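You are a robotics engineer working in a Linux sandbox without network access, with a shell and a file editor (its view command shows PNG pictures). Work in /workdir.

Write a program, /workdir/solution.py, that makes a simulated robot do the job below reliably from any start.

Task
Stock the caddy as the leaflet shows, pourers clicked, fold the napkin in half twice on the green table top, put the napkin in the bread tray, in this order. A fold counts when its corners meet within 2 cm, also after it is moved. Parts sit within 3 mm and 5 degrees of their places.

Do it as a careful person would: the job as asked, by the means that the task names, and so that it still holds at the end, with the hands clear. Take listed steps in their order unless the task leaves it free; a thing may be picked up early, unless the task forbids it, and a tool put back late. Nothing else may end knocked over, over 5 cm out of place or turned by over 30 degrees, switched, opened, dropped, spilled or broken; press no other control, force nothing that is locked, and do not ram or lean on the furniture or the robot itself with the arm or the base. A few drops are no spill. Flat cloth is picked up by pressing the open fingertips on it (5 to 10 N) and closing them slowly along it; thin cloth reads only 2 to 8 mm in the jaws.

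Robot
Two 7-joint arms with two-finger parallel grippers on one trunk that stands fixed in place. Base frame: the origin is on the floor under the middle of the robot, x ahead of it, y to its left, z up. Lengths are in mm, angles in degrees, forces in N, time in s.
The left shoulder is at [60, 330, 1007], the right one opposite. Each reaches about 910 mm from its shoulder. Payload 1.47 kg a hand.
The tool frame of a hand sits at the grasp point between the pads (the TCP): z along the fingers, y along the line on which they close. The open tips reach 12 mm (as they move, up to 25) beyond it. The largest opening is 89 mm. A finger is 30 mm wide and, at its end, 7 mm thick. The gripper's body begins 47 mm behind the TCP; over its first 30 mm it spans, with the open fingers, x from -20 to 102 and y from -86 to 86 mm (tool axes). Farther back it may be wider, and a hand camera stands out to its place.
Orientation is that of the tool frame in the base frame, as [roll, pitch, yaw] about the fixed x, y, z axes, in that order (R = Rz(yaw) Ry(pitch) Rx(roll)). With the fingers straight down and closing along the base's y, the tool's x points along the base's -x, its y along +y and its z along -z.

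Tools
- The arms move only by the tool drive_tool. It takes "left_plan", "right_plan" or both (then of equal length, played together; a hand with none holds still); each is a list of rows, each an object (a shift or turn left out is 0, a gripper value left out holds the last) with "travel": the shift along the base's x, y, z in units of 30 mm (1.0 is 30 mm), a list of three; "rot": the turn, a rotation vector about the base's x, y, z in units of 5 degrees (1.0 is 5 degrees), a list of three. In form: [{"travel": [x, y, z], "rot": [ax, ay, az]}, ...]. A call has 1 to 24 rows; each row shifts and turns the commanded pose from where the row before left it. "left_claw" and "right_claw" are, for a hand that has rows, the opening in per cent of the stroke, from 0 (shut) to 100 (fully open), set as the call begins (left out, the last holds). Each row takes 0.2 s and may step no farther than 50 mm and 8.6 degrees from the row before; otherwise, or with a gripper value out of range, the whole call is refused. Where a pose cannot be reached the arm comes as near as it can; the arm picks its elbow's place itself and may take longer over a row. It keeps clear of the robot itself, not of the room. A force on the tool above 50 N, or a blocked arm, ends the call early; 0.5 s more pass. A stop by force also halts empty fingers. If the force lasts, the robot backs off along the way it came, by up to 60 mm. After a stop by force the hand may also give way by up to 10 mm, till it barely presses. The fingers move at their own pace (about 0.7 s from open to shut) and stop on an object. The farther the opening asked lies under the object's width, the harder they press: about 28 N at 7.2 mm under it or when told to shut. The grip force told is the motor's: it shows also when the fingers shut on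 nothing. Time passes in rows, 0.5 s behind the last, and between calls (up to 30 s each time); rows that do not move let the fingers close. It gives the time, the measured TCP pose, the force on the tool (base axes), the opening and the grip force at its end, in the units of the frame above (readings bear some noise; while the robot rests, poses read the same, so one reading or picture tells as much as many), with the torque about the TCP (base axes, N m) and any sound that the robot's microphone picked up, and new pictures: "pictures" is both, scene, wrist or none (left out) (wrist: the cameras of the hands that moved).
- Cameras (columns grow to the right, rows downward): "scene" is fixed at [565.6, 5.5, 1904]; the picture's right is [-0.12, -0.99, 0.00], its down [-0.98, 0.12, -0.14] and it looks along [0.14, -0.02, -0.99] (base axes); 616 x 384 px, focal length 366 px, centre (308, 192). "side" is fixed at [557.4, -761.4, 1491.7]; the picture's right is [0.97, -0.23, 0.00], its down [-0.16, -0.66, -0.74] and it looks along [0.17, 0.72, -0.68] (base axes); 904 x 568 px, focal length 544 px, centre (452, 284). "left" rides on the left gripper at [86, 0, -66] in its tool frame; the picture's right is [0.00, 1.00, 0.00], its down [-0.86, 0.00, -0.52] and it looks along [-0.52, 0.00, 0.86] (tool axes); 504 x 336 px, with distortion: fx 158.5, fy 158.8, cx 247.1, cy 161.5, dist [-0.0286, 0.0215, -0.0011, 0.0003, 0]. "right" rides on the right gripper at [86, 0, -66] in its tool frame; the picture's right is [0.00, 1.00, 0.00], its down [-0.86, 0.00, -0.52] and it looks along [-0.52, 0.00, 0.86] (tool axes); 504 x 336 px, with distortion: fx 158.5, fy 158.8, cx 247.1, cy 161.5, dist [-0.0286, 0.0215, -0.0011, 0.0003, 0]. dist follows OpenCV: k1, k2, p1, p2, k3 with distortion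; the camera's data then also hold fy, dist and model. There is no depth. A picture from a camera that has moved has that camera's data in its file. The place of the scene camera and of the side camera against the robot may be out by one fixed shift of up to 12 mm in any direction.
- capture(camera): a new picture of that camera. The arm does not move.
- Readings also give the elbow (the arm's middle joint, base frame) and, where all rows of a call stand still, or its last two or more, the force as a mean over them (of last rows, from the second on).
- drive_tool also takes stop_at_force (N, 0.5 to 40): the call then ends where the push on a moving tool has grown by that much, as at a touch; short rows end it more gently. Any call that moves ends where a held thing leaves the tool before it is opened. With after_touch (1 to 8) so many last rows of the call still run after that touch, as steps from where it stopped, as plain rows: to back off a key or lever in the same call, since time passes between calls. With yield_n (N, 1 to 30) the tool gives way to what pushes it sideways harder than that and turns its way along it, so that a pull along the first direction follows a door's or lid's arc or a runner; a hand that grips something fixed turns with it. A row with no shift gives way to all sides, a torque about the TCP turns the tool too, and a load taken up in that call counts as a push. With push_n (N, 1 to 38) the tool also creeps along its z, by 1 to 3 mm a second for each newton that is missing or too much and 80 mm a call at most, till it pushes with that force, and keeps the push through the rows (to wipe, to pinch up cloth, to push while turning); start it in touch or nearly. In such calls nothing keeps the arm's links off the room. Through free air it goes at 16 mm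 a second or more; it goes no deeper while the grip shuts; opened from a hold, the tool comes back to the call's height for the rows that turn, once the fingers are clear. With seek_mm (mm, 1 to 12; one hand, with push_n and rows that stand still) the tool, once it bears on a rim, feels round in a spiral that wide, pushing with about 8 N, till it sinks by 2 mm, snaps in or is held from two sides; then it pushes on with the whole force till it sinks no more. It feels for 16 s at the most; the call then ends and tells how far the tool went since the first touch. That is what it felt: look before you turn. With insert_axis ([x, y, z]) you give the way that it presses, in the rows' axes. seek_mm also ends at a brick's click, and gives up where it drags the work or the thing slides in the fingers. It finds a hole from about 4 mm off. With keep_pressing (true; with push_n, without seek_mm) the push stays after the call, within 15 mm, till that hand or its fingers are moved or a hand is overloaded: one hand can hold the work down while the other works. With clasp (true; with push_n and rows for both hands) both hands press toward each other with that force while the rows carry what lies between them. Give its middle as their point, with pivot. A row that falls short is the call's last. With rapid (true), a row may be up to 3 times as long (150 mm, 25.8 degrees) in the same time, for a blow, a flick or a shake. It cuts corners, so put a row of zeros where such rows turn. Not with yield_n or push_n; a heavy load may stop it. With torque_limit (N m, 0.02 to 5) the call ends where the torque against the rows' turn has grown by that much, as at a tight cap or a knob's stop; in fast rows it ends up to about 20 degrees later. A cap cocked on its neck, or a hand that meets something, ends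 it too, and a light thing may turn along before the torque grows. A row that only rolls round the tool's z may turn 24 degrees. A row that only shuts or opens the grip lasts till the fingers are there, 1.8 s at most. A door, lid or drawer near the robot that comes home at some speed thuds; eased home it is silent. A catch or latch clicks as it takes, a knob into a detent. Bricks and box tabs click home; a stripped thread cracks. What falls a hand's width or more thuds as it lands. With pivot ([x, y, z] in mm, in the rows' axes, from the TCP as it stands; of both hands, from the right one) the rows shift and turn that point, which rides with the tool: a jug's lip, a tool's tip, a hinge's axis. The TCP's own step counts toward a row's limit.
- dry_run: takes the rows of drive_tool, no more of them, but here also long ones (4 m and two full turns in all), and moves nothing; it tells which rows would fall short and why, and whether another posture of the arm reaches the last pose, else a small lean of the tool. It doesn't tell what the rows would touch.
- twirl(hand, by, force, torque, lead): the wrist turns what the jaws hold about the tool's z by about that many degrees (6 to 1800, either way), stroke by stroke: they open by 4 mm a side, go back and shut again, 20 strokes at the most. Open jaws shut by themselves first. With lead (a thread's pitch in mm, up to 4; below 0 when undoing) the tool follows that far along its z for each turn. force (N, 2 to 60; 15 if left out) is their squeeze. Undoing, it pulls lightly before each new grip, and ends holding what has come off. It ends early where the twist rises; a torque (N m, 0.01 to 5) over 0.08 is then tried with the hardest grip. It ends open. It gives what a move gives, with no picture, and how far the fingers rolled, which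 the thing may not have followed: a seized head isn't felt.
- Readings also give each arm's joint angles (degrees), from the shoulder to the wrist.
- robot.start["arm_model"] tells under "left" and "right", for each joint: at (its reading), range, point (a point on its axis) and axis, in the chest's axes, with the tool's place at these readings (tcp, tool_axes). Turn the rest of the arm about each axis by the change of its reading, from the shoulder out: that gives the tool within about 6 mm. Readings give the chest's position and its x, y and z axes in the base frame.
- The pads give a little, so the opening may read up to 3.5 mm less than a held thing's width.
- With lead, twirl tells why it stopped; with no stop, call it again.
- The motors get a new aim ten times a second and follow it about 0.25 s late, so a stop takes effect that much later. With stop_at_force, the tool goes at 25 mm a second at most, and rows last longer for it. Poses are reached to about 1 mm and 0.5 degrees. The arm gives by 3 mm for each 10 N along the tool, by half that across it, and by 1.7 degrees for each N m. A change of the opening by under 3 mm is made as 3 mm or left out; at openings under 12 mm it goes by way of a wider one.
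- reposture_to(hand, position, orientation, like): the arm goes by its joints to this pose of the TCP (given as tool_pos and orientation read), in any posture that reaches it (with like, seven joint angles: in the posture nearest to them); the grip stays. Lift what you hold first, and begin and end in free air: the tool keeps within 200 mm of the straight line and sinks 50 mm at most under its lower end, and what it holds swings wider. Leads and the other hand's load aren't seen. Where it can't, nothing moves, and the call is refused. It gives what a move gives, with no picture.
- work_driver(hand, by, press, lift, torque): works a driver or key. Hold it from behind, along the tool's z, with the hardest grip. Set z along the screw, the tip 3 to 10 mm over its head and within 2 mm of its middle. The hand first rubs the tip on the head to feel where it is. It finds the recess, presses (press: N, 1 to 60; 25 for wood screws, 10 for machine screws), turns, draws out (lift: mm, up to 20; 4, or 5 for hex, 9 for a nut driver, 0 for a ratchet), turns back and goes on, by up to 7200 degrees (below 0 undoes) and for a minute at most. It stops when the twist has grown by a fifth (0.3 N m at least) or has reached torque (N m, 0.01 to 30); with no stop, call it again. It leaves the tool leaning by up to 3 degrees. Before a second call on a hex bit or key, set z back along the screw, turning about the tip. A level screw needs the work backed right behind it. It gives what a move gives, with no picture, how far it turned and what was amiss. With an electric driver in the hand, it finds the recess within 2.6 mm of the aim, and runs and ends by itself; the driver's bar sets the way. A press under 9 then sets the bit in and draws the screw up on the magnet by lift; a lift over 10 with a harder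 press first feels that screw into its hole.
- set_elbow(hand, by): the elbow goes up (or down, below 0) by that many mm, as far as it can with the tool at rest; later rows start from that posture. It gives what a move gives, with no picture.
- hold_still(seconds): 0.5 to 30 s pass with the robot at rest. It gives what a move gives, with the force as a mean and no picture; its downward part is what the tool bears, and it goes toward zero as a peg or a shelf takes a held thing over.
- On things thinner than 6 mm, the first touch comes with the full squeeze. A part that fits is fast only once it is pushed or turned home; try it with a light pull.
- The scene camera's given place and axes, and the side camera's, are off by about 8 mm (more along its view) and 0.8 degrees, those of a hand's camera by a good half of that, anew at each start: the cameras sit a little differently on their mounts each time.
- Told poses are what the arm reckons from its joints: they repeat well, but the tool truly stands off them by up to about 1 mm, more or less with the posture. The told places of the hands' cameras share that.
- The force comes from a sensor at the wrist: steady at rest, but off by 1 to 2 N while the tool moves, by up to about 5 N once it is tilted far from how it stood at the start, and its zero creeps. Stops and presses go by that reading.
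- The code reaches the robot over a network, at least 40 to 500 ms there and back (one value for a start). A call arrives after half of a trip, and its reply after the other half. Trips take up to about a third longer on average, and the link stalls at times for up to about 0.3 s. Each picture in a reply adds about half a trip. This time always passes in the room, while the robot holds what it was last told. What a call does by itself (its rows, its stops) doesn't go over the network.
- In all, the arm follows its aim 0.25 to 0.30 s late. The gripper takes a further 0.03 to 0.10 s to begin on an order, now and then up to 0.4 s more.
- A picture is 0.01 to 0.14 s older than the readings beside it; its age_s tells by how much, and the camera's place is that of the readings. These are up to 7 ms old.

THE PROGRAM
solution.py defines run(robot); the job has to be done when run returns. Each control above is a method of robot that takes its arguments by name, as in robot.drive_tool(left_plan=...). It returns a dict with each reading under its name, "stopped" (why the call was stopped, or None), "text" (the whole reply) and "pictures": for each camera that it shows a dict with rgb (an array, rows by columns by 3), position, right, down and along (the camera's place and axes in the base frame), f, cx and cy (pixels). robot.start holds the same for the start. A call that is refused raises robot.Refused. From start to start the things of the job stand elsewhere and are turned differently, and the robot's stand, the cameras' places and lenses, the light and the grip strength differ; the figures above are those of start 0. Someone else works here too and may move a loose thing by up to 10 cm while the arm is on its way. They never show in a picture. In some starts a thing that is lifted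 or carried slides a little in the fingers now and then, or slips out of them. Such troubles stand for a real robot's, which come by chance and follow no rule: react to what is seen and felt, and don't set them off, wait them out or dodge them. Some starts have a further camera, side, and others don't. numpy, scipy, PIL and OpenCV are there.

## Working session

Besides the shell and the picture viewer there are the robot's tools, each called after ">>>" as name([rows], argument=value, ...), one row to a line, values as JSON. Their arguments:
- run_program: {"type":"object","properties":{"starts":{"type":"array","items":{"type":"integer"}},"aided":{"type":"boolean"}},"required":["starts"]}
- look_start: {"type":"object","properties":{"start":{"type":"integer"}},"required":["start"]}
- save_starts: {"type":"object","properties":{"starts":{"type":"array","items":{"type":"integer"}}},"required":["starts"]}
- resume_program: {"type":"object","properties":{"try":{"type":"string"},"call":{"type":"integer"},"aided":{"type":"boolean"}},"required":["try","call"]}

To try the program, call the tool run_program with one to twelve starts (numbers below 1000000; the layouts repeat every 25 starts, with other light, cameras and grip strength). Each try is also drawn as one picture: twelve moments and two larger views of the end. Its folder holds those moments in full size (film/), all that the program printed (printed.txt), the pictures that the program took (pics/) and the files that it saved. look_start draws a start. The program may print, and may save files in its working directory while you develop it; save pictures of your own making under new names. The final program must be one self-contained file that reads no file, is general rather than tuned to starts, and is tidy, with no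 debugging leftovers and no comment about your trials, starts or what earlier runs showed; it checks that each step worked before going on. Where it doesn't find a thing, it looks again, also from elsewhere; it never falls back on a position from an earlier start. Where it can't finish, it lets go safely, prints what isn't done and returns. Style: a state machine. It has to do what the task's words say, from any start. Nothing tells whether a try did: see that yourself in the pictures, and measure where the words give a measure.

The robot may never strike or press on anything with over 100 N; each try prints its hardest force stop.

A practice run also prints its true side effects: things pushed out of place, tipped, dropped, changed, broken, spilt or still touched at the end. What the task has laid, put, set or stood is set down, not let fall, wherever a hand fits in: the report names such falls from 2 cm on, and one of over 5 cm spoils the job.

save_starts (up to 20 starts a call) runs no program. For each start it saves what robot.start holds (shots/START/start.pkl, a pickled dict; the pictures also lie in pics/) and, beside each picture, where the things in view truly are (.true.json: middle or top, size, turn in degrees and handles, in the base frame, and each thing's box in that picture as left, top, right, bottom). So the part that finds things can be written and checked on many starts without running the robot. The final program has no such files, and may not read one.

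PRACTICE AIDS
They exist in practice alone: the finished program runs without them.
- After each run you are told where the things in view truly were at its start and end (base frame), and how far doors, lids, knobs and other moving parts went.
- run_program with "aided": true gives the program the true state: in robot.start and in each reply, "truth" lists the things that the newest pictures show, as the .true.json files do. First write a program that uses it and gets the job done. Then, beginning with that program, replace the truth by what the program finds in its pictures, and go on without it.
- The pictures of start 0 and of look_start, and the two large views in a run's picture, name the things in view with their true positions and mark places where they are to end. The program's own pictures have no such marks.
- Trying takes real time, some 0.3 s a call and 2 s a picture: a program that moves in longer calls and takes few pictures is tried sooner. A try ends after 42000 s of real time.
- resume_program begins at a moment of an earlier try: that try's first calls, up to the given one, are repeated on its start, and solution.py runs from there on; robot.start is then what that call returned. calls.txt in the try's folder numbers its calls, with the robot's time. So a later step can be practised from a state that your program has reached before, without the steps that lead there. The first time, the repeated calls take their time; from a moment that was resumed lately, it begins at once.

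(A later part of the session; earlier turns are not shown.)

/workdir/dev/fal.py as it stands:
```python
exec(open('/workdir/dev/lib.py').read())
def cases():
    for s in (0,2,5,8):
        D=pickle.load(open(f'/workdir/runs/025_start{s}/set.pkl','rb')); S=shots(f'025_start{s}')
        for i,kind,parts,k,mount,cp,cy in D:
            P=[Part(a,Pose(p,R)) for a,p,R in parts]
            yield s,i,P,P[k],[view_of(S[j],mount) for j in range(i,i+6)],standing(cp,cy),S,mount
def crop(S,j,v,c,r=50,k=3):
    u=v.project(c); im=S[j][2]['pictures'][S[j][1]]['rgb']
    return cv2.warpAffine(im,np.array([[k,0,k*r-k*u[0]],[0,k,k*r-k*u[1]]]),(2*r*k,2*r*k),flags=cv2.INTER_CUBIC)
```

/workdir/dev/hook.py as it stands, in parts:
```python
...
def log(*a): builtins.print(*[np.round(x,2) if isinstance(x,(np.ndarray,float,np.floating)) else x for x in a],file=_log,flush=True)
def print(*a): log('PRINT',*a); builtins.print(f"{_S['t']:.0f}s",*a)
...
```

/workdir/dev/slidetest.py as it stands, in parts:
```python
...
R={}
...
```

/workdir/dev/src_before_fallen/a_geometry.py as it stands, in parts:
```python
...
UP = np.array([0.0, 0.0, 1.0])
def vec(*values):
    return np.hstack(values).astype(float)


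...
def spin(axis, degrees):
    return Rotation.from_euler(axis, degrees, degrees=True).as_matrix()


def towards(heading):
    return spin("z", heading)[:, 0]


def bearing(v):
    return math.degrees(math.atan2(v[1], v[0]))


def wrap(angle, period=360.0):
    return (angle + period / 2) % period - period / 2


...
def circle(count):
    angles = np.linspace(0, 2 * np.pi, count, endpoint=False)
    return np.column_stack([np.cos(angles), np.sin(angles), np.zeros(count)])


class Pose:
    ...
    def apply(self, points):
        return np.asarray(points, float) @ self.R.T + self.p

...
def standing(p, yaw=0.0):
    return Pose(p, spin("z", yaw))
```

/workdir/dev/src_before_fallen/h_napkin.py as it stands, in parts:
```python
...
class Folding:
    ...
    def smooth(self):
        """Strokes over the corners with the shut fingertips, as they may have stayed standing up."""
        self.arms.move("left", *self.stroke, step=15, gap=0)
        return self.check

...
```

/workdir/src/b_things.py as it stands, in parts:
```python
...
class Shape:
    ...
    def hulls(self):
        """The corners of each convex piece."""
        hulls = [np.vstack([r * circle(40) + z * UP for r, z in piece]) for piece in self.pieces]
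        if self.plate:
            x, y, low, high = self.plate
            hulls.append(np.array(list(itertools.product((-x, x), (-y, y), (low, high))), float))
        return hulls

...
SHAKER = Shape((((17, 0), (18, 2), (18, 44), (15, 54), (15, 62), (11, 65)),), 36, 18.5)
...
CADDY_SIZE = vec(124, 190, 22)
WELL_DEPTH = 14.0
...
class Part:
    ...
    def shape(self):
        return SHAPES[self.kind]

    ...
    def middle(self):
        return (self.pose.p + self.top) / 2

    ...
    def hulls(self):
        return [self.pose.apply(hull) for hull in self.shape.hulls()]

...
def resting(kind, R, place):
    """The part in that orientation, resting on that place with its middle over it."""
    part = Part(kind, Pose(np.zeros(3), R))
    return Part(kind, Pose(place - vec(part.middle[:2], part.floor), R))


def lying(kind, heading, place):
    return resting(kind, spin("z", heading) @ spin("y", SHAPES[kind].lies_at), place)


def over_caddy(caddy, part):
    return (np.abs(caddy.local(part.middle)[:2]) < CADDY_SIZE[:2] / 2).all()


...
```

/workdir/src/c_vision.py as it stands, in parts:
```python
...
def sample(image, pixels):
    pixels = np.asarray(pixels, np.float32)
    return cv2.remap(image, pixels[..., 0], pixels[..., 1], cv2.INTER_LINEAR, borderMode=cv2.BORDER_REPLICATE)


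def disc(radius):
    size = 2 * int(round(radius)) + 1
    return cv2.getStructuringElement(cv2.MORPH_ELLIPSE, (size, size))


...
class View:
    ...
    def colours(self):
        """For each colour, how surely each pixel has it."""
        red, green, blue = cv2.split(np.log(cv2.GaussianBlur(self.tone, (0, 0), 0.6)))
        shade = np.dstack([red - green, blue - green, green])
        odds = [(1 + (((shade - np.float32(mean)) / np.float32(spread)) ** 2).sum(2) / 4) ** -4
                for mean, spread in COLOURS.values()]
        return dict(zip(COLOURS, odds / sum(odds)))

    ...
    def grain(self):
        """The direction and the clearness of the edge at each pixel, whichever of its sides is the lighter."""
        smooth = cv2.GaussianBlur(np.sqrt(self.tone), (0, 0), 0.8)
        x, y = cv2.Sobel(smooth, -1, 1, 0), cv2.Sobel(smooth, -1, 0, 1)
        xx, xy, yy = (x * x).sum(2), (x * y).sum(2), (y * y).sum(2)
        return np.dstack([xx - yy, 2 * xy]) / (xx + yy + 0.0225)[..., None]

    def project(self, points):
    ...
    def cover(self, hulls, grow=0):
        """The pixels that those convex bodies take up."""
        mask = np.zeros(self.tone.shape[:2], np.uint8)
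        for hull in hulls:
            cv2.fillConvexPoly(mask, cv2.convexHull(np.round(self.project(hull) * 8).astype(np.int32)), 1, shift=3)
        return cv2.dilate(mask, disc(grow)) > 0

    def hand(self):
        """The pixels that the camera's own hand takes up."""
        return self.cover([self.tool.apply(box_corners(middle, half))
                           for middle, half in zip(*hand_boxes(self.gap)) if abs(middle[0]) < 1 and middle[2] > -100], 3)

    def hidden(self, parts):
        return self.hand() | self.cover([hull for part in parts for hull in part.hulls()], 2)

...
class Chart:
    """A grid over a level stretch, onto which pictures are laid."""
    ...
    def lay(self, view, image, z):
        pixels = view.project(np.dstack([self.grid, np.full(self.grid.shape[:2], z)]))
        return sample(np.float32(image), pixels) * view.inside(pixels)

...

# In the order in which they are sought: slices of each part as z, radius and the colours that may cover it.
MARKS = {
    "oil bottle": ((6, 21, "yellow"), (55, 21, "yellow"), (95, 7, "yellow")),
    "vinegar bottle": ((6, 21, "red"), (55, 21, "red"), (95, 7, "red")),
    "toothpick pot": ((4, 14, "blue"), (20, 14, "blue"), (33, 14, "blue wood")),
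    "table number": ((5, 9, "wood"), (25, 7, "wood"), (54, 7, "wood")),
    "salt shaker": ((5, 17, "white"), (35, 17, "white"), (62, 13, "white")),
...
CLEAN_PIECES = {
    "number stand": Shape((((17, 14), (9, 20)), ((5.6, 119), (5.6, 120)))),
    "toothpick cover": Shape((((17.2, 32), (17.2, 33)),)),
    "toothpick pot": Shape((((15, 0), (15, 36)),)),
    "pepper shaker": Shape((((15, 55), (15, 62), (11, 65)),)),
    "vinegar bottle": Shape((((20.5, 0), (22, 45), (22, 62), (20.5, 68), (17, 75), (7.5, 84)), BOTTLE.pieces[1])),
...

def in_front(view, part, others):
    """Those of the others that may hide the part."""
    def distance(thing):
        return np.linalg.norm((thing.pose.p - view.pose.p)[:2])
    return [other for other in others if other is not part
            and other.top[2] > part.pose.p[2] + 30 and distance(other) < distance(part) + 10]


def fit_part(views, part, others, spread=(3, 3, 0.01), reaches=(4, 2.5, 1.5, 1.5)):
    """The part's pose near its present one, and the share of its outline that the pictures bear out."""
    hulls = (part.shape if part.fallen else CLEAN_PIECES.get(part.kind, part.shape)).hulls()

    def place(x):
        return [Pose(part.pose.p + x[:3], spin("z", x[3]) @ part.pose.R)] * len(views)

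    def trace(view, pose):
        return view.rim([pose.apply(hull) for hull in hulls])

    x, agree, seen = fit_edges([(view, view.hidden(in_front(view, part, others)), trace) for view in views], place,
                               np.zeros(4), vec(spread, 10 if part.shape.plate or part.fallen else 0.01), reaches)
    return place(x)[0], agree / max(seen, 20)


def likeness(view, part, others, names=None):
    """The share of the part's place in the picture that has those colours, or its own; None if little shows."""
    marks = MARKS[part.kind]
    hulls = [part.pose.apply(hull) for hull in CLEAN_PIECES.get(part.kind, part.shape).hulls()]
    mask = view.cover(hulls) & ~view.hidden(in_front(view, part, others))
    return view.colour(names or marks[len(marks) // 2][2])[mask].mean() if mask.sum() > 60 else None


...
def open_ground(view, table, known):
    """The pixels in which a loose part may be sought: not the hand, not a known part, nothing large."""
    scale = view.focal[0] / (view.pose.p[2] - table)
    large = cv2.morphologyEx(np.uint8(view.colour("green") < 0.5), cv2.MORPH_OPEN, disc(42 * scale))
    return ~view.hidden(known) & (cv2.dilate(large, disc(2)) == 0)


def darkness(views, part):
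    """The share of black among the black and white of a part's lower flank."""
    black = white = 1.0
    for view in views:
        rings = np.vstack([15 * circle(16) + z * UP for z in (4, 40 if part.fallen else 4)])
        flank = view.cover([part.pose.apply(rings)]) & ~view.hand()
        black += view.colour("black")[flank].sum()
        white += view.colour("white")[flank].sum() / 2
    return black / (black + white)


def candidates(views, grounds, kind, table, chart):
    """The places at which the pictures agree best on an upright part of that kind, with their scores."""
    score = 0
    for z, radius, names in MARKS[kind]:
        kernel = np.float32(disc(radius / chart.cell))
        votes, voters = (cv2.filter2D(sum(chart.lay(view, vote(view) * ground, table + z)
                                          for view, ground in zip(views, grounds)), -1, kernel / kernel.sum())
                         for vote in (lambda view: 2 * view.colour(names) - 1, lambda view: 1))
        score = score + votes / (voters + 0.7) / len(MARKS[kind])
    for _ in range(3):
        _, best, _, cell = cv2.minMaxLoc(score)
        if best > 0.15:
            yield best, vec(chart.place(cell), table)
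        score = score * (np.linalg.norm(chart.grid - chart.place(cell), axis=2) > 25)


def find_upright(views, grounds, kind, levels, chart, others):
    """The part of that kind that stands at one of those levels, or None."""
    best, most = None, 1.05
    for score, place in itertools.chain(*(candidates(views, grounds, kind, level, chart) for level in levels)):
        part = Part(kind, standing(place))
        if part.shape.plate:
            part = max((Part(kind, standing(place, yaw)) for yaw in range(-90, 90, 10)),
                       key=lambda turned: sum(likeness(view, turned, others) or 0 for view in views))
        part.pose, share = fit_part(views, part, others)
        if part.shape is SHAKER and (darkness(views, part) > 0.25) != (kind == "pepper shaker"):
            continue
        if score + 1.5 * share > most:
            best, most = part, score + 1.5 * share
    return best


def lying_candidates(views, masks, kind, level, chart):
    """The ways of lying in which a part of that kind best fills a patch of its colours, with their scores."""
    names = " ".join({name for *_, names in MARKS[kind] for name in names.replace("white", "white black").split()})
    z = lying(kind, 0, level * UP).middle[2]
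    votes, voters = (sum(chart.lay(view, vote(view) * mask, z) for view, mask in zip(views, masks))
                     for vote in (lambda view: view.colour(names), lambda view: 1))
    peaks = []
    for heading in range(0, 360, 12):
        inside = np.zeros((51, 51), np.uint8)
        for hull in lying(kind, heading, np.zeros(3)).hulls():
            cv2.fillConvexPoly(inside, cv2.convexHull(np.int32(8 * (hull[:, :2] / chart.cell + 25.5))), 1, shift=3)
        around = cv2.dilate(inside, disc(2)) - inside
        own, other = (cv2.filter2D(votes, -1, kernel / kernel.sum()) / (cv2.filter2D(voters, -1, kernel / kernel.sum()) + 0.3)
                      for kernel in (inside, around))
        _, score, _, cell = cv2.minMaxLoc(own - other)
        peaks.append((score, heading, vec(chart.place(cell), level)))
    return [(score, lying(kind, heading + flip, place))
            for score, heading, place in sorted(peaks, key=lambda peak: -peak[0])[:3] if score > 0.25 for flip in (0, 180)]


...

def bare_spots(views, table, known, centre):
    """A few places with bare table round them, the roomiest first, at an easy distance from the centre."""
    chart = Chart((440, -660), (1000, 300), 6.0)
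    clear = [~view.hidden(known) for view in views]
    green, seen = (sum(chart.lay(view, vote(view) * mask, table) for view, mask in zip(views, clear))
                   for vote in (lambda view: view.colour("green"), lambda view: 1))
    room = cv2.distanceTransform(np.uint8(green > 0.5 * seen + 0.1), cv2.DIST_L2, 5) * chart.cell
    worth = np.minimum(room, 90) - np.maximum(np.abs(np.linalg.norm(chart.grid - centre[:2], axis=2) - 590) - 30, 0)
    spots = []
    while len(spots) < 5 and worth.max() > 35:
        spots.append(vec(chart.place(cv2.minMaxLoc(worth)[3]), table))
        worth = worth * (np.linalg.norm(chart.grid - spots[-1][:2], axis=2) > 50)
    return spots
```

View /workdir/view/a.png

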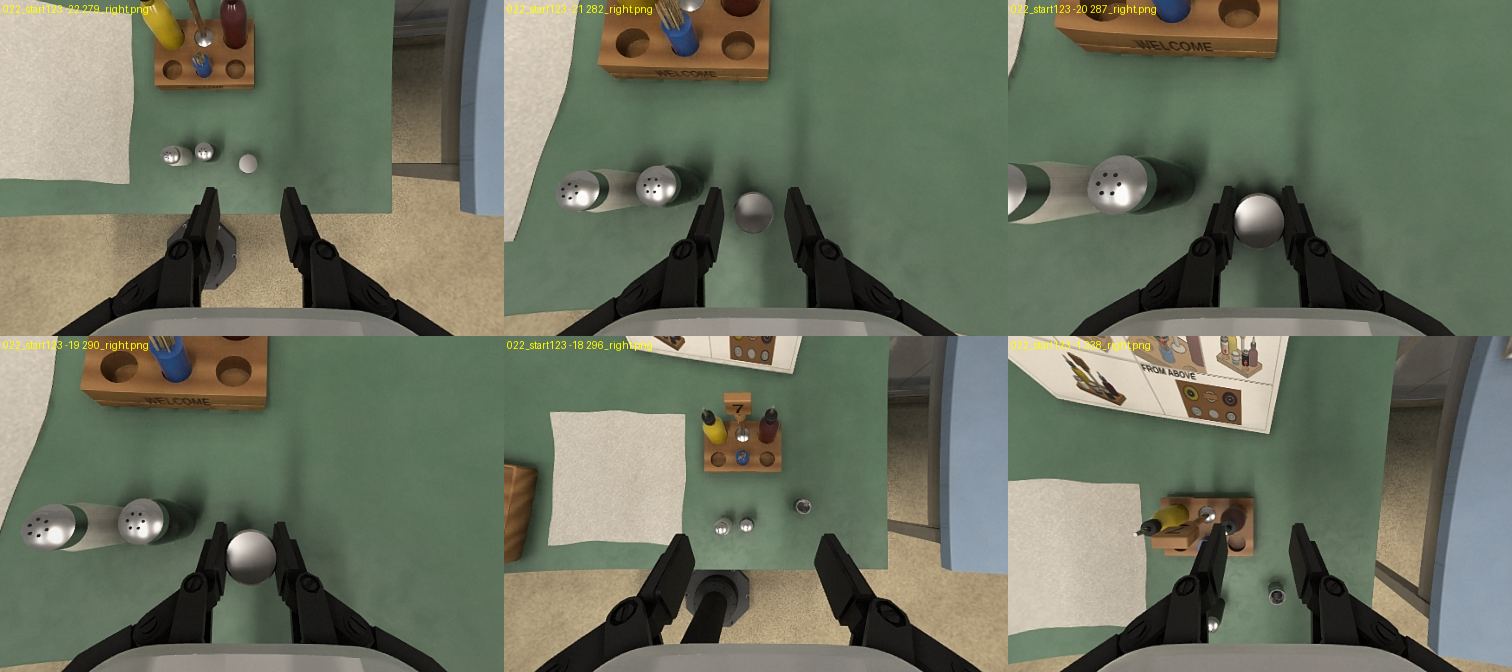

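```bash
cd /workdir; python3 - <<'E'
C='src/c_vision.py'; s=open(C).read()
a=s.index('def lying_candidates'); b=s.index('def bare_spots')
new='''def all_colours(kind):
    """The colours in which a part may show; metal mirrors dark as well as light."""
    return " ".join({name for *_, names in MARKS[kind] for name in names.replace("white", "white black").split()})


def lying_candidates(views, grounds, kind, level, chart):
    """The ways of lying in which a part of that kind best fills a patch of its colours."""
    z = lying(kind, 0, level * UP).middle[2]
    votes, voters = (sum(chart.lay(view, vote(view) * ground, z) for view, ground in zip(views, grounds))
                     for vote in (lambda view: view.colour(all_colours(kind)), lambda view: 1))
    headings, scores = range(0, 360, 12), []
    for heading in headings:
        inside = np.zeros((51, 51), np.uint8)
        for hull in lying(kind, heading, np.zeros(3)).hulls():
            cv2.fillConvexPoly(inside, cv2.convexHull(np.int32(8 * (hull[:, :2] / chart.cell + 25.5))), 1, shift=3)
        own, beside = (cv2.filter2D(votes, -1, kernel / kernel.sum()) / (cv2.filter2D(voters, -1, kernel / kernel.sum()) + 0.3)
                       for kernel in (inside, cv2.dilate(inside, disc(2)) - inside))
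        scores.append(own - beside)
    scores = np.array(scores)
    for _ in range(7):
        turn, row, column = np.unravel_index(scores.argmax(), scores.shape)
        if scores.max() > 0.25:
            yield from (lying(kind, headings[turn] + flip, vec(chart.grid[row, column], level)) for flip in (0, 180))
        scores = scores * (np.linalg.norm(chart.grid - chart.grid[row, column], axis=2) > 35)


def filling(views, grounds, part):
    """How exactly the part fills a patch of its colours, up to 1."""
    filled, area = 0.0, 30.0
    for view, ground in zip(views, grounds):
        colour = view.colour(all_colours(part.kind))
        core = view.cover([part.pose.apply(hull) for hull in clean_hulls(part)]) & ground
        beside = view.cover(part.hulls(), 8) & ~view.cover(part.hulls(), 1) & ground
        filled += colour[core].sum()
        area += core.sum() + colour[beside].sum()
    return filled / area


def find_any_way(views, grounds, kind, levels, chart, others):
    """The part of that kind that stands at one of those levels or lies on the first, or None."""
    best, most = None, 1.0
    for part in filter(None, [find_upright(views, grounds, kind, levels, chart, others),
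                              *lying_candidates(views, grounds, kind, levels[0], chart)]):
        part.pose, share = fit_part(views, part, others)
        merit = share + filling(views, grounds, part)
        if merit > most and right_shaker(views, part):
            best, most = part, merit
    return best


def cover_pose(view, cover):
    """Tells from straight above how the cover rests.

    Its top is smooth. Its flank shows streaks along the axis, and a groove near the mouth. Its inside is neither.
    """
    place = vec(cover.middle[:2], cover.floor)
    face = view.cover([place + cover.shape.height * UP + 13 * circle(16)])
    shade = cv2.GaussianBlur(np.log(view.tone[..., 1]), (0, 0), 0.8)
    slope = np.column_stack([*np.nonzero(face), np.ones(face.sum())])
    if np.std(shade[face] - slope @ np.linalg.lstsq(slope, shade[face], rcond=None)[0]) < 0.09:
        return standing(place)
    streaks = view.grain[face].mean(0)
    if np.linalg.norm(streaks) < 0.3:
        return resting(cover.kind, spin("y", 180), place).pose
    heading = bearing(view.pose.R @ towards(bearing(streaks) / 2 + 90))
    pose = fit_part([view], lying(cover.kind, heading, place), [])[0]
    arc = cover.shape.radius * circle(48)[18:31]
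    rings = [sample(shade, view.project(pose.apply(arc + z * UP))[None]).mean() for z in range(2, 32)]
    dips = np.convolve(rings, (1, 0, 0, -2, 0, 0, 1), "valid")
    return pose if dips[:7].max() > dips[-7:].max() else pose @ Pose(cover.shape.height * UP, spin("x", 180))


def survey(views, caddy, wanted, known, find):
    """Finds parts of the wanted kinds on the table. A kind that isn't seen is left out."""
    table, chart = caddy.p[2] - CADDY_SIZE[2], Chart((440, -660), (1000, 300), 3.0)
    grounds = [open_ground(view, table, known) for view in views]
    found = []
    for kind in sorted(wanted, key=list(MARKS).index):
        part = find(views, grounds, kind, [table], chart, known + found)
        if part and not over_caddy(caddy, part):
            found.append(part)
            grounds = [ground & ~view.cover(part.hulls(), 2) for view, ground in zip(views, grounds)]
    return found


def find_on_caddy(views, caddy, kind, known):
    """The part of that kind that rests on the caddy's top or stands in a well, or None."""
    chart = Chart(caddy.p[:2] - CADDY_SIZE[:2] / 2 - 15, caddy.p[:2] + CADDY_SIZE[:2] / 2 + 15, 3.0)
    part = find_any_way(views, [~view.hidden(known) for view in views], kind,
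                        [caddy.p[2], caddy.p[2] - WELL_DEPTH], chart, known)
    return part if part and over_caddy(caddy, part) else None


def find_closely(views, part, others):
    """How a part rests at about its known place, by pictures of which the first is from straight above; or None."""
    chart = Chart(part.middle[:2] - 90, part.middle[:2] + 90, 2.5)
    found = find_any_way(views, [open_ground(view, part.floor, others) for view in views], part.kind,
                         [part.floor], chart, others)
    if found and found.kind == "toothpick cover":
        found.pose = cover_pose(views[0], found)
        found.pose = fit_part(views, found, others)[0]
    return found


'''
s=s[:a]+new+s[b:]
def sub(a,b):
    global s
    assert s.count(a)==1,(a,s.count(a)); s=s.replace(a,b)
sub('''    hulls = (part.shape if part.fallen else CLEAN_PIECES.get(part.kind, part.shape)).hulls()
''','''    hulls = clean_hulls(part)
''')
sub('''def in_front(''','''def clean_hulls(part):
    if part.pose.lean > 135:
        return [hull - part.shape.height * UP + UP for hull in CLEAN_PIECES[part.kind].hulls()]
    return (part.shape if part.fallen else CLEAN_PIECES.get(part.kind, part.shape)).hulls()


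def in_front(''')
sub('''for hull in CLEAN_PIECES.get(part.kind, part.shape).hulls()]
    mask''','''for hull in clean_hulls(part)]
    mask''')
sub('''def darkness(views, part):
    """The share of black among the black and white of a part's lower flank."""
''','''def right_shaker(views, part):
    """False where the lower flank of a shaker is too light for the pepper or too dark for the salt."""
''')
sub('''    return black / (black + white)
''','''    return part.shape is not SHAKER or (3 * black > white) == (part.kind == "pepper shaker")
''')
sub('''        if part.shape is SHAKER and (darkness(views, part) > 0.25) != (kind == "pepper shaker"):
            continue
        if score + 1.5 * share > most:
''','''        if score + 1.5 * share > most and right_shaker(views, part):
''')
open(C,'w').write(s)
E
cat > dev/f5.py <<'E'
exec(open('/workdir/dev/fal.py').read())
def d(q,p): return '-' if q is None else f"{'ok ' if abs(q.pose.lean-p.pose.lean)<25 and np.linalg.norm((q.middle-p.middle)[:2])<12 and (not 45<p.pose.lean<135 or abs(wrap(bearing(q.pose.R[:,2])-bearing(p.pose.R[:,2])))<20) else 'BAD'} lean {q.pose.lean:.0f} d{np.linalg.norm((q.middle-p.middle)[:2]):.0f}"+(f" h{wrap(bearing(q.pose.R[:,2])-bearing(p.pose.R[:,2])):.0f}" if 45<q.pose.lean<135 else '')
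for s,i,P,p,V,c,S,m in cases():
    if s==2 and i==145 or s not in eval(sys.argv[1]): continue
    t=time.time(); K=[q for q in P if q is not p]
    F=survey(V[:5],c,[p.kind],K,find_any_way); q=F[0] if F else None; t1=time.time()
    o=min(V[1:5],key=lambda v:abs(np.linalg.norm((v.pose.p-p.middle)[:2])-110))
    r=q and find_closely([V[5],o],q,K)
    print(s,i,p.kind[-6:],round(p.pose.lean),'|',d(q,p),'|',d(r,p),f'{t1-t:.1f} {time.time()-t1:.1f}',flush=True)
E
(python3 dev/f5.py "(0,5)" > /tmp/a.txt &  python3 dev/f5.py "(2,8)" > /tmp/b.txt; wait); cat /tmp/a.txt /tmp/b.txt
```

```text
0 19  stand 96 | ok  lean 96 d1 h-1 | - 1.9 0.4
0 26  stand 0 | ok  lean 0 d1 | ok  lean 0 d0 2.0 0.5
0 33 ck pot 90 | ok  lean 90 d2 h-1 | ok  lean 90 d1 h-3 1.6 0.3
0 40 ck pot 0 | ok  lean 0 d1 | ok  lean 0 d1 1.3 0.3
0 47 shaker 90 | ok  lean 90 d2 h1 | ok  lean 90 d1 h1 1.4 0.3
0 54 shaker 0 | ok  lean 0 d1 | ok  lean 0 d1 1.3 0.3
0 61 shaker 90 | ok  lean 90 d2 h1 | ok  lean 90 d1 h-0 1.3 0.3
0 68 shaker 0 | ok  lean 0 d2 | ok  lean 0 d0 1.4 0.3
0 75 pourer 110 | ok  lean 108 d2 h3 | ok  lean 108 d2 h3 1.9 0.3
0 82 pourer 0 | ok  lean 0 d2 | ok  lean 0 d0 1.9 0.3
0 89  cover 180 | BAD lean 0 d1 | ok  lean 180 d1 1.6 0.3
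0 96  cover 90 | BAD lean 90 d1 h-177 | ok  lean 90 d1 h-2 1.6 0.4
0 103  cover 0 | ok  lean 0 d4 | ok  lean 0 d0 1.6 0.3
5 19 bottle 90 | ok  lean 90 d9 h1 | ok  lean 90 d1 h-1 1.2 0.5
5 26 bottle 0 | ok  lean 0 d4 | ok  lean 0 d3 1.2 0.4
5 33  stand 96 | ok  lean 96 d3 h1 | ok  lean 96 d1 h1 1.9 0.7
5 40  stand 0 | ok  lean 0 d3 | ok  lean 0 d1 2.0 0.5
5 47 shaker 90 | BAD lean 90 d4 h-175 | BAD lean 90 d2 h-175 1.3 0.3
5 54 shaker 0 | ok  lean 0 d1 | ok  lean 0 d1 1.4 0.3
5 61  cover 90 | BAD lean 90 d4 h-65 | BAD lean 90 d4 h22 1.5 0.3
5 68  cover 0 | ok  lean 0 d4 | ok  lean 0 d1 1.6 0.3
5 75 shaker 90 | ok  lean 90 d3 h1 | ok  lean 90 d2 h-0 1.5 0.4
5 82 shaker 0 | ok  lean 0 d2 | ok  lean 0 d1 1.3 0.3
5 89 number 93 | ok  lean 93 d3 h-1 | ok  lean 93 d2 h0 1.6 0.4
5 96 number 0 | ok  lean 0 d3 | ok  lean 0 d2 1.0 0.3
5 103 pourer 92 | ok  lean 108 d3 h-2 | ok  lean 108 d1 h1 1.8 0.3
5 110 pourer 0 | ok  lean 0 d3 | ok  lean 0 d2 1.8 0.2
2 19 bottle 92 | ok  lean 90 d1 h2 | ok  lean 90 d2 h-1 1.2 0.5
2 26 bottle 0 | ok  lean 0 d2 | ok  lean 0 d1 1.1 0.4
2 33  stand 96 | BAD lean 96 d525 h-54 | - 2.0 0.2
2 40  stand 0 | ok  lean 0 d2 | ok  lean 0 d1 2.0 0.4
2 47 ck pot 90 | ok  lean 90 d3 h0 | ok  lean 90 d1 h-2 1.1 0.3
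2 54 ck pot 0 | ok  lean 0 d4 | ok  lean 0 d2 1.3 0.3
2 61 shaker 90 | ok  lean 90 d2 h-3 | ok  lean 90 d6 h-4 1.9 0.3
2 68 shaker 0 | ok  lean 0 d2 | ok  lean 0 d3 1.9 0.3
2 75 shaker 90 | ok  lean 90 d4 h16 | ok  lean 90 d1 h16 2.0 0.4
2 82 shaker 90 | ok  lean 90 d1 h7 | ok  lean 90 d1 h7 2.0 0.3
2 89 shaker 0 | ok  lean 0 d1 | ok  lean 0 d2 2.0 0.3
2 96 number 93 | ok  lean 93 d1 h-1 | ok  lean 93 d1 h-1 1.6 0.5
2 103 number 0 | ok  lean 0 d2 | ok  lean 0 d1 1.2 0.4
2 110 pourer 110 | ok  lean 108 d1 h3 | ok  lean 108 d0 h1 2.0 0.3
2 117 pourer 0 | ok  lean 0 d2 | ok  lean 0 d1 1.9 0.3
2 124  cover 90 | BAD lean 0 d2 | ok  lean 90 d2 h2 1.7 0.3
2 131  cover 0 | ok  lean 0 d1 | ok  lean 0 d2 1.7 0.3
2 138 pourer 110 | ok  lean 108 d1 h3 | ok  lean 108 d0 h3 1.8 0.3
8 19  stand 96 | - | - 2.0 0.0
8 26  stand 0 | ok  lean 0 d2 | ok  lean 0 d1 2.0 0.5
8 33 ck pot 90 | ok  lean 90 d3 h0 | ok  lean 90 d2 h-1 1.3 0.3
8 40 ck pot 0 | ok  lean 0 d3 | ok  lean 0 d2 1.1 0.3
8 47 shaker 90 | BAD lean 90 d7 h-177 | ok  lean 90 d2 h2 1.5 0.3
8 54 shaker 0 | ok  lean 0 d3 | ok  lean 0 d2 1.3 0.3
8 61 shaker 90 | ok  lean 90 d2 h-0 | ok  lean 90 d5 h0 1.2 0.3
8 68 shaker 0 | ok  lean 0 d2 | ok  lean 0 d1 1.3 0.3
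8 75 number 93 | ok  lean 93 d2 h-0 | ok  lean 93 d2 h0 1.5 0.5
8 82 number 0 | ok  lean 0 d2 | ok  lean 0 d1 1.0 0.3
8 89 pourer 110 | ok  lean 108 d2 h-0 | ok  lean 108 d3 h-3 1.8 0.3
8 96 pourer 110 | ok  lean 108 d3 h0 | ok  lean 108 d3 h3 1.8 0.3
8 103 pourer 0 | ok  lean 0 d2 | ok  lean 0 d2 1.8 0.3
8 110  cover 90 | BAD lean 0 d2 | ok  lean 90 d0 h-5 1.3 0.3
8 117  cover 90 | BAD lean 0 d3 | ok  lean 90 d1 h-1 1.4 0.4
8 124  cover 90 | BAD lean 0 d3 | ok  lean 90 d1 h-1 1.4 0.3
```

```bash
cd /workdir; python3 - <<'E'
C='src/c_vision.py'; s=open(C).read()
def sub(a,b,n=1):
    global s
    assert s.count(a)==n,(a,s.count(a)); s=s.replace(a,b)
sub('''        rings = np.vstack([15 * circle(16) + z * UP for z in (4, 40 if part.fallen else 4)])
        flank = view.cover([part.pose.apply(rings)]) & ~view.hand()
''','''        flank = view.cover([part.pose.apply(np.vstack([15 * circle(16) + z * UP for z in (2, 9)]))]) & ~view.hand()
''')
sub('Chart((440, -660), (1000, 300), 3.0)','Chart(*WITHIN_REACH, 3.0)')
sub('Chart((440, -660), (1000, 300), 6.0)','Chart(*WITHIN_REACH, 6.0)')
sub('''# In the order in which they are sought''','''WITHIN_REACH = ((440, -660), (940, 300))
# In the order in which they are sought''')
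open(C,'w').write(s)
E
cat > dev/f6.py <<'E'
exec(open('/workdir/dev/fal.py').read())
ims=[];tt=[]
for s,i,P,p,V,c,S,m in cases():
    if (s,i) not in [(0,19),(2,33),(5,33),(8,19),(5,47)]: continue
    K=[q for q in P if q is not p]; o=min(V[1:5],key=lambda v:abs(np.linalg.norm((v.pose.p-p.middle)[:2])-110))
    for W,ch in ((V[:5],Chart(*WITHIN_REACH,3.)),([V[5],o],Chart(p.middle[:2]-90,p.middle[:2]+90,2.5))):
        G=[open_ground(v,c.p[2]-22,K) for v in W]; R=[]
        for q in lying_candidates(W,G,p.kind,c.p[2]-22,ch):
            d0=np.linalg.norm((q.middle-p.middle)[:2]); h0=wrap(bearing(q.pose.R[:,2])-bearing(p.pose.R[:,2]))
            q.pose,sh=fit_part(W,q,K); f=filling(W,G,q); R.append((round(sh+f,2),round(sh,2),round(d0),round(h0),round(np.linalg.norm((q.middle-p.middle)[:2])),round(wrap(bearing(q.pose.R[:,2])-bearing(p.pose.R[:,2]))),bool(right_shaker(W,q))))
        q=Part(p.kind,p.pose); q.pose,sh=fit_part(W,q,K)
        print(s,i,[tuple(float(x) for x in r) for r in sorted(R)[::-1][:3]],'true',round(sh,2),round(filling(W,G,q),2))
E
python3 dev/f6.py
```

```text
0 19 [(1.31, 0.65, 4.0, -2.0, 1.0, -1.0, 1.0), (1.01, 0.52, 4.0, 178.0, 7.0, 178.0, 1.0), (0.97, 0.42, 387.0, 70.0, 388.0, 70.0, 1.0)] true 0.64 0.66
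0 19 [(1.27, 0.67, 4.0, -2.0, 2.0, -1.0, 1.0), (0.93, 0.54, 35.0, -2.0, 33.0, 0.0, 1.0), (0.88, 0.47, 4.0, 178.0, 6.0, 179.0, 1.0)] true 0.62 0.6
2 33 [(0.92, 0.41, 6.0, 171.0, 5.0, 173.0, 1.0), (0.87, 0.37, 43.0, -9.0, 49.0, -7.0, 1.0), (0.87, 0.35, 6.0, -9.0, 7.0, -8.0, 1.0)] true 0.62 0.63
2 33 [(1.03, 0.39, 2.0, 3.0, 2.0, 4.0, 1.0), (0.89, 0.33, 45.0, 3.0, 46.0, 4.0, 1.0), (0.86, 0.34, 2.0, -177.0, 6.0, -173.0, 1.0)] true 0.54 0.68
5 33 [(1.0, 0.4, 10.0, 0.0, 3.0, 1.0, 1.0), (0.95, 0.43, 10.0, -180.0, 6.0, 177.0, 1.0), (0.86, 0.36, 82.0, 168.0, 86.0, 171.0, 1.0)] true 0.44 0.61
5 33 [(1.23, 0.51, 2.0, 0.0, 1.0, 1.0, 1.0), (1.06, 0.43, 38.0, -180.0, 38.0, -179.0, 1.0), (1.02, 0.42, 2.0, -180.0, 2.0, -179.0, 1.0)] true 0.51 0.71
5 47 [(1.44, 0.72, 2.0, -173.0, 4.0, -175.0, 1.0), (1.42, 0.68, 2.0, 7.0, 4.0, 6.0, 1.0), (0.89, 0.29, 807.0, 139.0, 799.0, 143.0, 0.0)] true 0.68 0.74
5 47 [(1.51, 0.76, 2.0, -173.0, 3.0, -175.0, 1.0), (1.45, 0.71, 2.0, 7.0, 2.0, 1.0, 1.0)] true 0.73 0.74
8 19 [(0.88, 0.35, 20.0, 178.0, 21.0, 174.0, 1.0), (0.83, 0.34, 20.0, -2.0, 26.0, -1.0, 1.0), (0.82, 0.35, 56.0, 178.0, 60.0, 178.0, 1.0)] true 0.52 0.51
8 19 [(0.96, 0.39, 48.0, 178.0, 48.0, 178.0, 1.0), (0.92, 0.42, 10.0, 178.0, 12.0, 174.0, 1.0), (0.85, 0.34, 10.0, -2.0, 14.0, -5.0, 1.0)] true 0.62 0.66
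```

```bash
cd /workdir; python3 - <<'E'
C='src/c_vision.py'; s=open(C).read()
def sub(a,b,n=1):
    global s
    assert s.count(a)==n,(a,s.count(a)); s=s.replace(a,b)
sub('range(0, 360, 12), []','range(0, 360, 6), []')
sub('chart.cell + 25.5','chart.cell + 25')
sub('''    """How exactly the part fills a patch of its colours, up to 1."""
    filled, area = 0.0, 30.0
''','''    """How exactly the part fills a patch of its colours, with the right one at each end; up to 1."""
    filled, area, ends = 0.0, 30.0, []
''')
sub('''        area += core.sum() + colour[beside].sum()
    return filled / area
''','''        area += core.sum() + colour[beside].sum()
        ends += [sample(view.colour(names), view.project(part.pose.apply(0.4 * radius * circle(6) + z * UP))[None]).mean()
                 for z, radius, names in MARKS[part.kind]]
    return filled / area * (0.5 + 0.5 * np.mean(ends))
''')
sub('''        merit = share + filling(views, grounds, part)
''','''        merit = share + 1.15 * filling(views, grounds, part)
''')
open(C,'w').write(s)
E
python3 dev/f6.py; (python3 dev/f5.py "(0,5)" > /tmp/a.txt &  python3 dev/f5.py "(2,8)" > /tmp/b.txt; wait); cat /tmp/a.txt /tmp/b.txt | grep -E "BAD|\| -"
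```

```text
0 19 [(1.1, 0.65, 2.0, -2.0, 1.0, -1.0, 1.0), (0.95, 0.43, 390.0, 70.0, 388.0, 70.0, 1.0), (0.95, 0.4, 432.0, -32.0, 440.0, -33.0, 1.0)] true 0.64 0.46
0 19 [(1.07, 0.67, 2.0, -2.0, 2.0, -1.0, 1.0), (0.95, 0.49, 2.0, 178.0, 2.0, 175.0, 1.0), (0.79, 0.54, 35.0, -2.0, 33.0, 0.0, 1.0)] true 0.62 0.4
2 33 [(1.04, 0.62, 3.0, -3.0, 2.0, 0.0, 1.0), (0.94, 0.43, 40.0, -3.0, 37.0, 1.0, 1.0), (0.78, 0.4, 3.0, 177.0, 4.0, 172.0, 1.0)] true 0.62 0.43
2 33 [(1.03, 0.48, 6.0, -3.0, 4.0, -1.0, 1.0), (0.93, 0.41, 6.0, 177.0, 6.0, 177.0, 1.0), (0.91, 0.41, 43.0, -3.0, 38.0, -4.0, 1.0)] true 0.54 0.49
5 33 [(1.06, 0.45, 7.0, -6.0, 4.0, -4.0, 1.0), (0.88, 0.37, 49.0, 174.0, 51.0, 172.0, 1.0), (0.83, 0.43, 7.0, 174.0, 6.0, 177.0, 1.0)] true 0.44 0.6
5 33 [(1.2, 0.56, 2.0, 0.0, 5.0, 1.0, 1.0), (1.03, 0.44, 35.0, -180.0, 38.0, -179.0, 1.0), (0.98, 0.43, 2.0, -180.0, 0.0, -179.0, 1.0)] true 0.51 0.66
5 47 [(1.37, 0.69, 6.0, 7.0, 4.0, 6.0, 1.0), (1.3, 0.72, 6.0, -173.0, 4.0, -175.0, 1.0), (0.76, 0.26, 811.0, -35.0, 798.0, -37.0, 0.0)] true 0.68 0.68
5 47 [(1.39, 0.74, 2.0, -179.0, 3.0, -175.0, 1.0), (1.37, 0.71, 2.0, 1.0, 1.0, 1.0, 1.0)] true 0.73 0.66
8 19 [(0.86, 0.37, 50.0, -176.0, 49.0, -176.0, 1.0), (0.85, 0.39, 14.0, -2.0, 13.0, -2.0, 1.0), (0.84, 0.42, 14.0, 178.0, 13.0, 179.0, 1.0)] true 0.52 0.44
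8 19 [(0.96, 0.52, 8.0, -2.0, 13.0, 0.0, 1.0), (0.85, 0.37, 42.0, 178.0, 45.0, 180.0, 1.0), (0.81, 0.41, 8.0, 178.0, 10.0, 174.0, 1.0)] true 0.62 0.5
0 89  cover 180 | BAD lean 0 d1 | ok  lean 180 d2 1.6 0.3
0 96  cover 90 | BAD lean 0 d1 | ok  lean 90 d1 h-2 1.6 0.4
5 19 bottle 90 | ok  lean 90 d8 h0 | BAD lean 0 d26 1.3 0.5
5 61  cover 90 | BAD lean 0 d3 | BAD lean 90 d4 h22 1.6 0.4
2 75 shaker 90 | BAD lean 90 d6 h-161 | ok  lean 90 d5 h17 1.7 0.4
2 124  cover 90 | BAD lean 0 d2 | ok  lean 90 d2 h2 1.6 0.4
8 19  stand 96 | - | - 2.1 0.0
8 110  cover 90 | BAD lean 0 d2 | ok  lean 90 d1 h-5 1.5 0.4
8 117  cover 90 | BAD lean 0 d3 | ok  lean 90 d1 h-1 1.6 0.4
8 124  cover 90 | BAD lean 0 d3 | ok  lean 90 d1 h-1 1.6 0.4
```

```bash
cd /workdir; python3 - <<'E'
C='src/c_vision.py'; s=open(C).read()
def sub(a,b,n=1):
    global s
    assert s.count(a)==n,(a,s.count(a)); s=s.replace(a,b)
sub('''    """How exactly the part fills a patch of its colours, with the right one at each end; up to 1."""
    filled, area, ends = 0.0, 30.0, []
''','''    """How exactly the part fills a patch of its colours, up to 1."""
    filled, area = 0.0, 30.0
''')
sub('''        ends += [sample(view.colour(names), view.project(part.pose.apply(0.4 * radius * circle(6) + z * UP))[None]).mean()
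                 for z, radius, names in MARKS[part.kind]]
    return filled / area * (0.5 + 0.5 * np.mean(ends))
''','''    return filled / area
''')
sub('share + 1.15 * filling','share + filling')
a=s.index('def right_shaker'); b=s.index('def candidates')
s=s[:a]+'''def darkness(views, part, z):
    """The share of black among the black and white of a shaker, at that height over its foot."""
    black = white = 1.0
    for view in views:
        flank = view.cover([part.pose.apply(np.vstack([14 * circle(16) + (z + k) * UP for k in (-3, 3)]))]) & ~view.hand()
        black += view.colour("black")[flank].sum()
        white += view.colour("white")[flank].sum() / 2
    return black / (black + white)


def right_shaker(views, part):
    """False where a shaker's foot is too dark for the salt, or no darker than the pepper's cap."""
    if part.shape is not SHAKER:
        return True
    foot, cap = darkness(views, part, 5), darkness(views, part, 59)
    return foot > max(0.25, cap) if part.kind == "pepper shaker" else foot < 0.25


'''+s[b:]
open(C,'w').write(s)
E
sed -i 's/\[(0,19),(2,33),(5,33),(8,19),(5,47)\]/[(5,19),(2,75),(8,19),(5,47),(2,19)]/' dev/f6.py
python3 dev/f6.py; (python3 dev/f5.py "(0,5)" > /tmp/a.txt &  python3 dev/f5.py "(2,8)" > /tmp/b.txt; wait); cat /tmp/a.txt /tmp/b.txt | grep -E "BAD|\| -"
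```

```text
2 19 [(1.24, 0.58, 3.0, -2.0, 1.0, 2.0, 1.0), (1.02, 0.46, 34.0, 172.0, 27.0, 175.0, 1.0), (0.81, 0.32, 3.0, 178.0, 1.0, -177.0, 1.0)] true 0.6 0.66
2 19 [(1.21, 0.51, 0.0, -2.0, 2.0, 1.0, 1.0), (0.95, 0.35, 36.0, 178.0, 29.0, 179.0, 1.0), (0.91, 0.33, 0.0, 178.0, 3.0, 177.0, 1.0)] true 0.56 0.72
2 75 [(1.51, 0.71, 2.0, 26.0, 4.0, 16.0, 0.0), (1.47, 0.69, 2.0, -154.0, 6.0, -161.0, 1.0), (1.02, 0.37, 744.0, 86.0, 726.0, 84.0, 1.0)] true 0.71 0.8
2 75 [(1.61, 0.78, 2.0, 20.0, 1.0, 16.0, 1.0), (1.44, 0.61, 2.0, -160.0, 5.0, -163.0, 1.0), (0.84, 0.34, 38.0, 56.0, 40.0, 44.0, 0.0)] true 0.78 0.83
5 19 [(1.21, 0.59, 6.0, 0.0, 8.0, 0.0, 1.0), (1.06, 0.5, 40.0, -174.0, 40.0, -179.0, 1.0), (0.95, 0.48, 40.0, 6.0, 40.0, 8.0, 1.0)] true 0.55 0.62
5 19 [(1.16, 0.47, 6.0, 0.0, 4.0, 0.0, 1.0), (1.07, 0.52, 42.0, -174.0, 38.0, -176.0, 1.0), (0.94, 0.39, 6.0, -180.0, 5.0, -173.0, 1.0)] true 0.59 0.68
5 47 [(1.45, 0.72, 6.0, -173.0, 4.0, -175.0, 0.0), (1.42, 0.69, 6.0, 7.0, 4.0, 6.0, 1.0), (0.78, 0.26, 811.0, -35.0, 798.0, -37.0, 0.0)] true 0.68 0.74
5 47 [(1.49, 0.74, 2.0, -179.0, 3.0, -175.0, 0.0), (1.45, 0.71, 2.0, 1.0, 1.0, 1.0, 1.0)] true 0.73 0.74
8 19 [(0.97, 0.42, 14.0, 178.0, 13.0, 179.0, 1.0), (0.94, 0.39, 14.0, -2.0, 13.0, -2.0, 1.0), (0.92, 0.37, 50.0, -176.0, 49.0, -176.0, 1.0)] true 0.52 0.51
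8 19 [(1.13, 0.52, 8.0, -2.0, 13.0, 0.0, 1.0), (0.93, 0.37, 42.0, 178.0, 45.0, 180.0, 1.0), (0.92, 0.41, 8.0, 178.0, 10.0, 174.0, 1.0)] true 0.62 0.66
0 89  cover 180 | BAD lean 0 d1 | ok  lean 180 d2 1.6 0.3
0 96  cover 90 | BAD lean 0 d1 | ok  lean 90 d1 h-2 1.6 0.5
5 19 bottle 90 | ok  lean 90 d8 h0 | BAD lean 0 d26 1.3 0.5
5 61  cover 90 | BAD lean 90 d4 h115 | BAD lean 90 d4 h22 1.6 0.4
2 75 shaker 90 | BAD lean 90 d6 h-161 | ok  lean 90 d5 h17 1.6 0.4
2 124  cover 90 | BAD lean 0 d2 | ok  lean 90 d2 h2 1.5 0.4
8 19  stand 96 | - | - 2.1 0.0
8 110  cover 90 | BAD lean 0 d2 | ok  lean 90 d1 h-4 1.5 0.4
8 117  cover 90 | BAD lean 0 d3 | ok  lean 90 d1 h-1 1.6 0.4
8 124  cover 90 | BAD lean 0 d3 | ok  lean 90 d1 h-1 1.6 0.4
```

```bash
cd /workdir; python3 - <<'E'
C='src/c_vision.py'; s=open(C).read()
def sub(a,b,n=1):
    global s
    assert s.count(a)==n,(a,s.count(a)); s=s.replace(a,b)
sub('view.cover(part.hulls(), 8)','view.cover(part.hulls(), 14)')
sub('''    """The colours in which a part may show; metal mirrors dark as well as light."""
    return " ".join({name for *_, names in MARKS[kind] for name in names.replace("white", "white black").split()})''','''    """The colours in which a part may show, with its shaded side."""
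    return " ".join({"black", *(name for *_, names in MARKS[kind] for name in names.split())})''')
open(C,'w').write(s)
E
python3 dev/f6.py; (python3 dev/f5.py "(0,5)" > /tmp/a.txt &  python3 dev/f5.py "(2,8)" > /tmp/b.txt; wait); cat /tmp/a.txt /tmp/b.txt | grep -E "BAD|\| -"
```

```text
2 19 [(1.32, 0.58, 2.0, -2.0, 2.0, 0.0, 1.0), (1.02, 0.43, 36.0, 178.0, 30.0, 174.0, 1.0), (0.86, 0.32, 2.0, 178.0, 1.0, -176.0, 1.0)] true 0.6 0.73
2 19 [(1.27, 0.5, 2.0, -2.0, 2.0, 1.0, 1.0), (0.93, 0.3, 2.0, 178.0, 4.0, -178.0, 1.0), (0.87, 0.27, 38.0, -176.0, 34.0, 175.0, 1.0)] true 0.56 0.79
2 75 [(1.49, 0.71, 2.0, 26.0, 4.0, 16.0, 0.0), (1.45, 0.69, 2.0, -154.0, 6.0, -161.0, 1.0), (1.0, 0.37, 744.0, 86.0, 726.0, 84.0, 1.0)] true 0.71 0.78
2 75 [(1.59, 0.78, 2.0, 20.0, 1.0, 16.0, 1.0), (1.43, 0.61, 2.0, -160.0, 5.0, -163.0, 1.0), (0.74, 0.34, 38.0, 56.0, 40.0, 44.0, 0.0)] true 0.78 0.81
5 19 [(1.32, 0.6, 3.0, 0.0, 8.0, 0.0, 1.0), (1.17, 0.52, 38.0, -180.0, 40.0, -179.0, 1.0), (0.94, 0.42, 38.0, 0.0, 40.0, 5.0, 1.0)] true 0.55 0.73
5 19 [(1.27, 0.51, 4.0, 0.0, 4.0, 0.0, 1.0), (1.17, 0.53, 39.0, -180.0, 38.0, -176.0, 1.0), (0.97, 0.38, 4.0, -180.0, 5.0, -174.0, 1.0)] true 0.59 0.77
5 47 [(1.42, 0.72, 6.0, -173.0, 4.0, -175.0, 0.0), (1.4, 0.69, 6.0, 7.0, 4.0, 6.0, 1.0), (0.76, 0.26, 811.0, -35.0, 798.0, -37.0, 0.0)] true 0.68 0.71
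5 47 [(1.47, 0.74, 2.0, -179.0, 3.0, -175.0, 0.0), (1.43, 0.71, 2.0, 1.0, 1.0, 1.0, 1.0)] true 0.73 0.72
8 19 [(0.95, 0.42, 14.0, 178.0, 13.0, 179.0, 1.0), (0.92, 0.39, 14.0, -2.0, 13.0, -2.0, 1.0), (0.84, 0.37, 50.0, -176.0, 49.0, -176.0, 1.0)] true 0.52 0.5
8 19 [(1.11, 0.52, 8.0, -2.0, 13.0, 0.0, 1.0), (0.9, 0.41, 8.0, 178.0, 10.0, 174.0, 1.0), (0.83, 0.37, 42.0, 178.0, 45.0, 180.0, 1.0)] true 0.62 0.64
0 89  cover 180 | BAD lean 0 d1 | ok  lean 180 d2 1.6 0.3
0 96  cover 90 | BAD lean 0 d1 | ok  lean 90 d1 h-2 1.5 0.4
5 61  cover 90 | BAD lean 90 d4 h115 | BAD lean 90 d4 h22 1.4 0.3
2 75 shaker 90 | BAD lean 90 d6 h-161 | ok  lean 90 d5 h17 1.7 0.4
2 124  cover 90 | BAD lean 0 d2 | ok  lean 90 d2 h2 1.6 0.4
8 19  stand 96 | - | - 2.0 0.0
8 33 ck pot 90 | BAD lean 0 d12 | ok  lean 90 d2 h-1 1.5 0.3
8 110  cover 90 | BAD lean 0 d2 | ok  lean 90 d1 h-4 1.6 0.4
8 117  cover 90 | BAD lean 0 d3 | ok  lean 90 d1 h-1 1.7 0.5
8 124  cover 90 | BAD lean 0 d3 | ok  lean 90 d1 h-1 1.8 0.4
```

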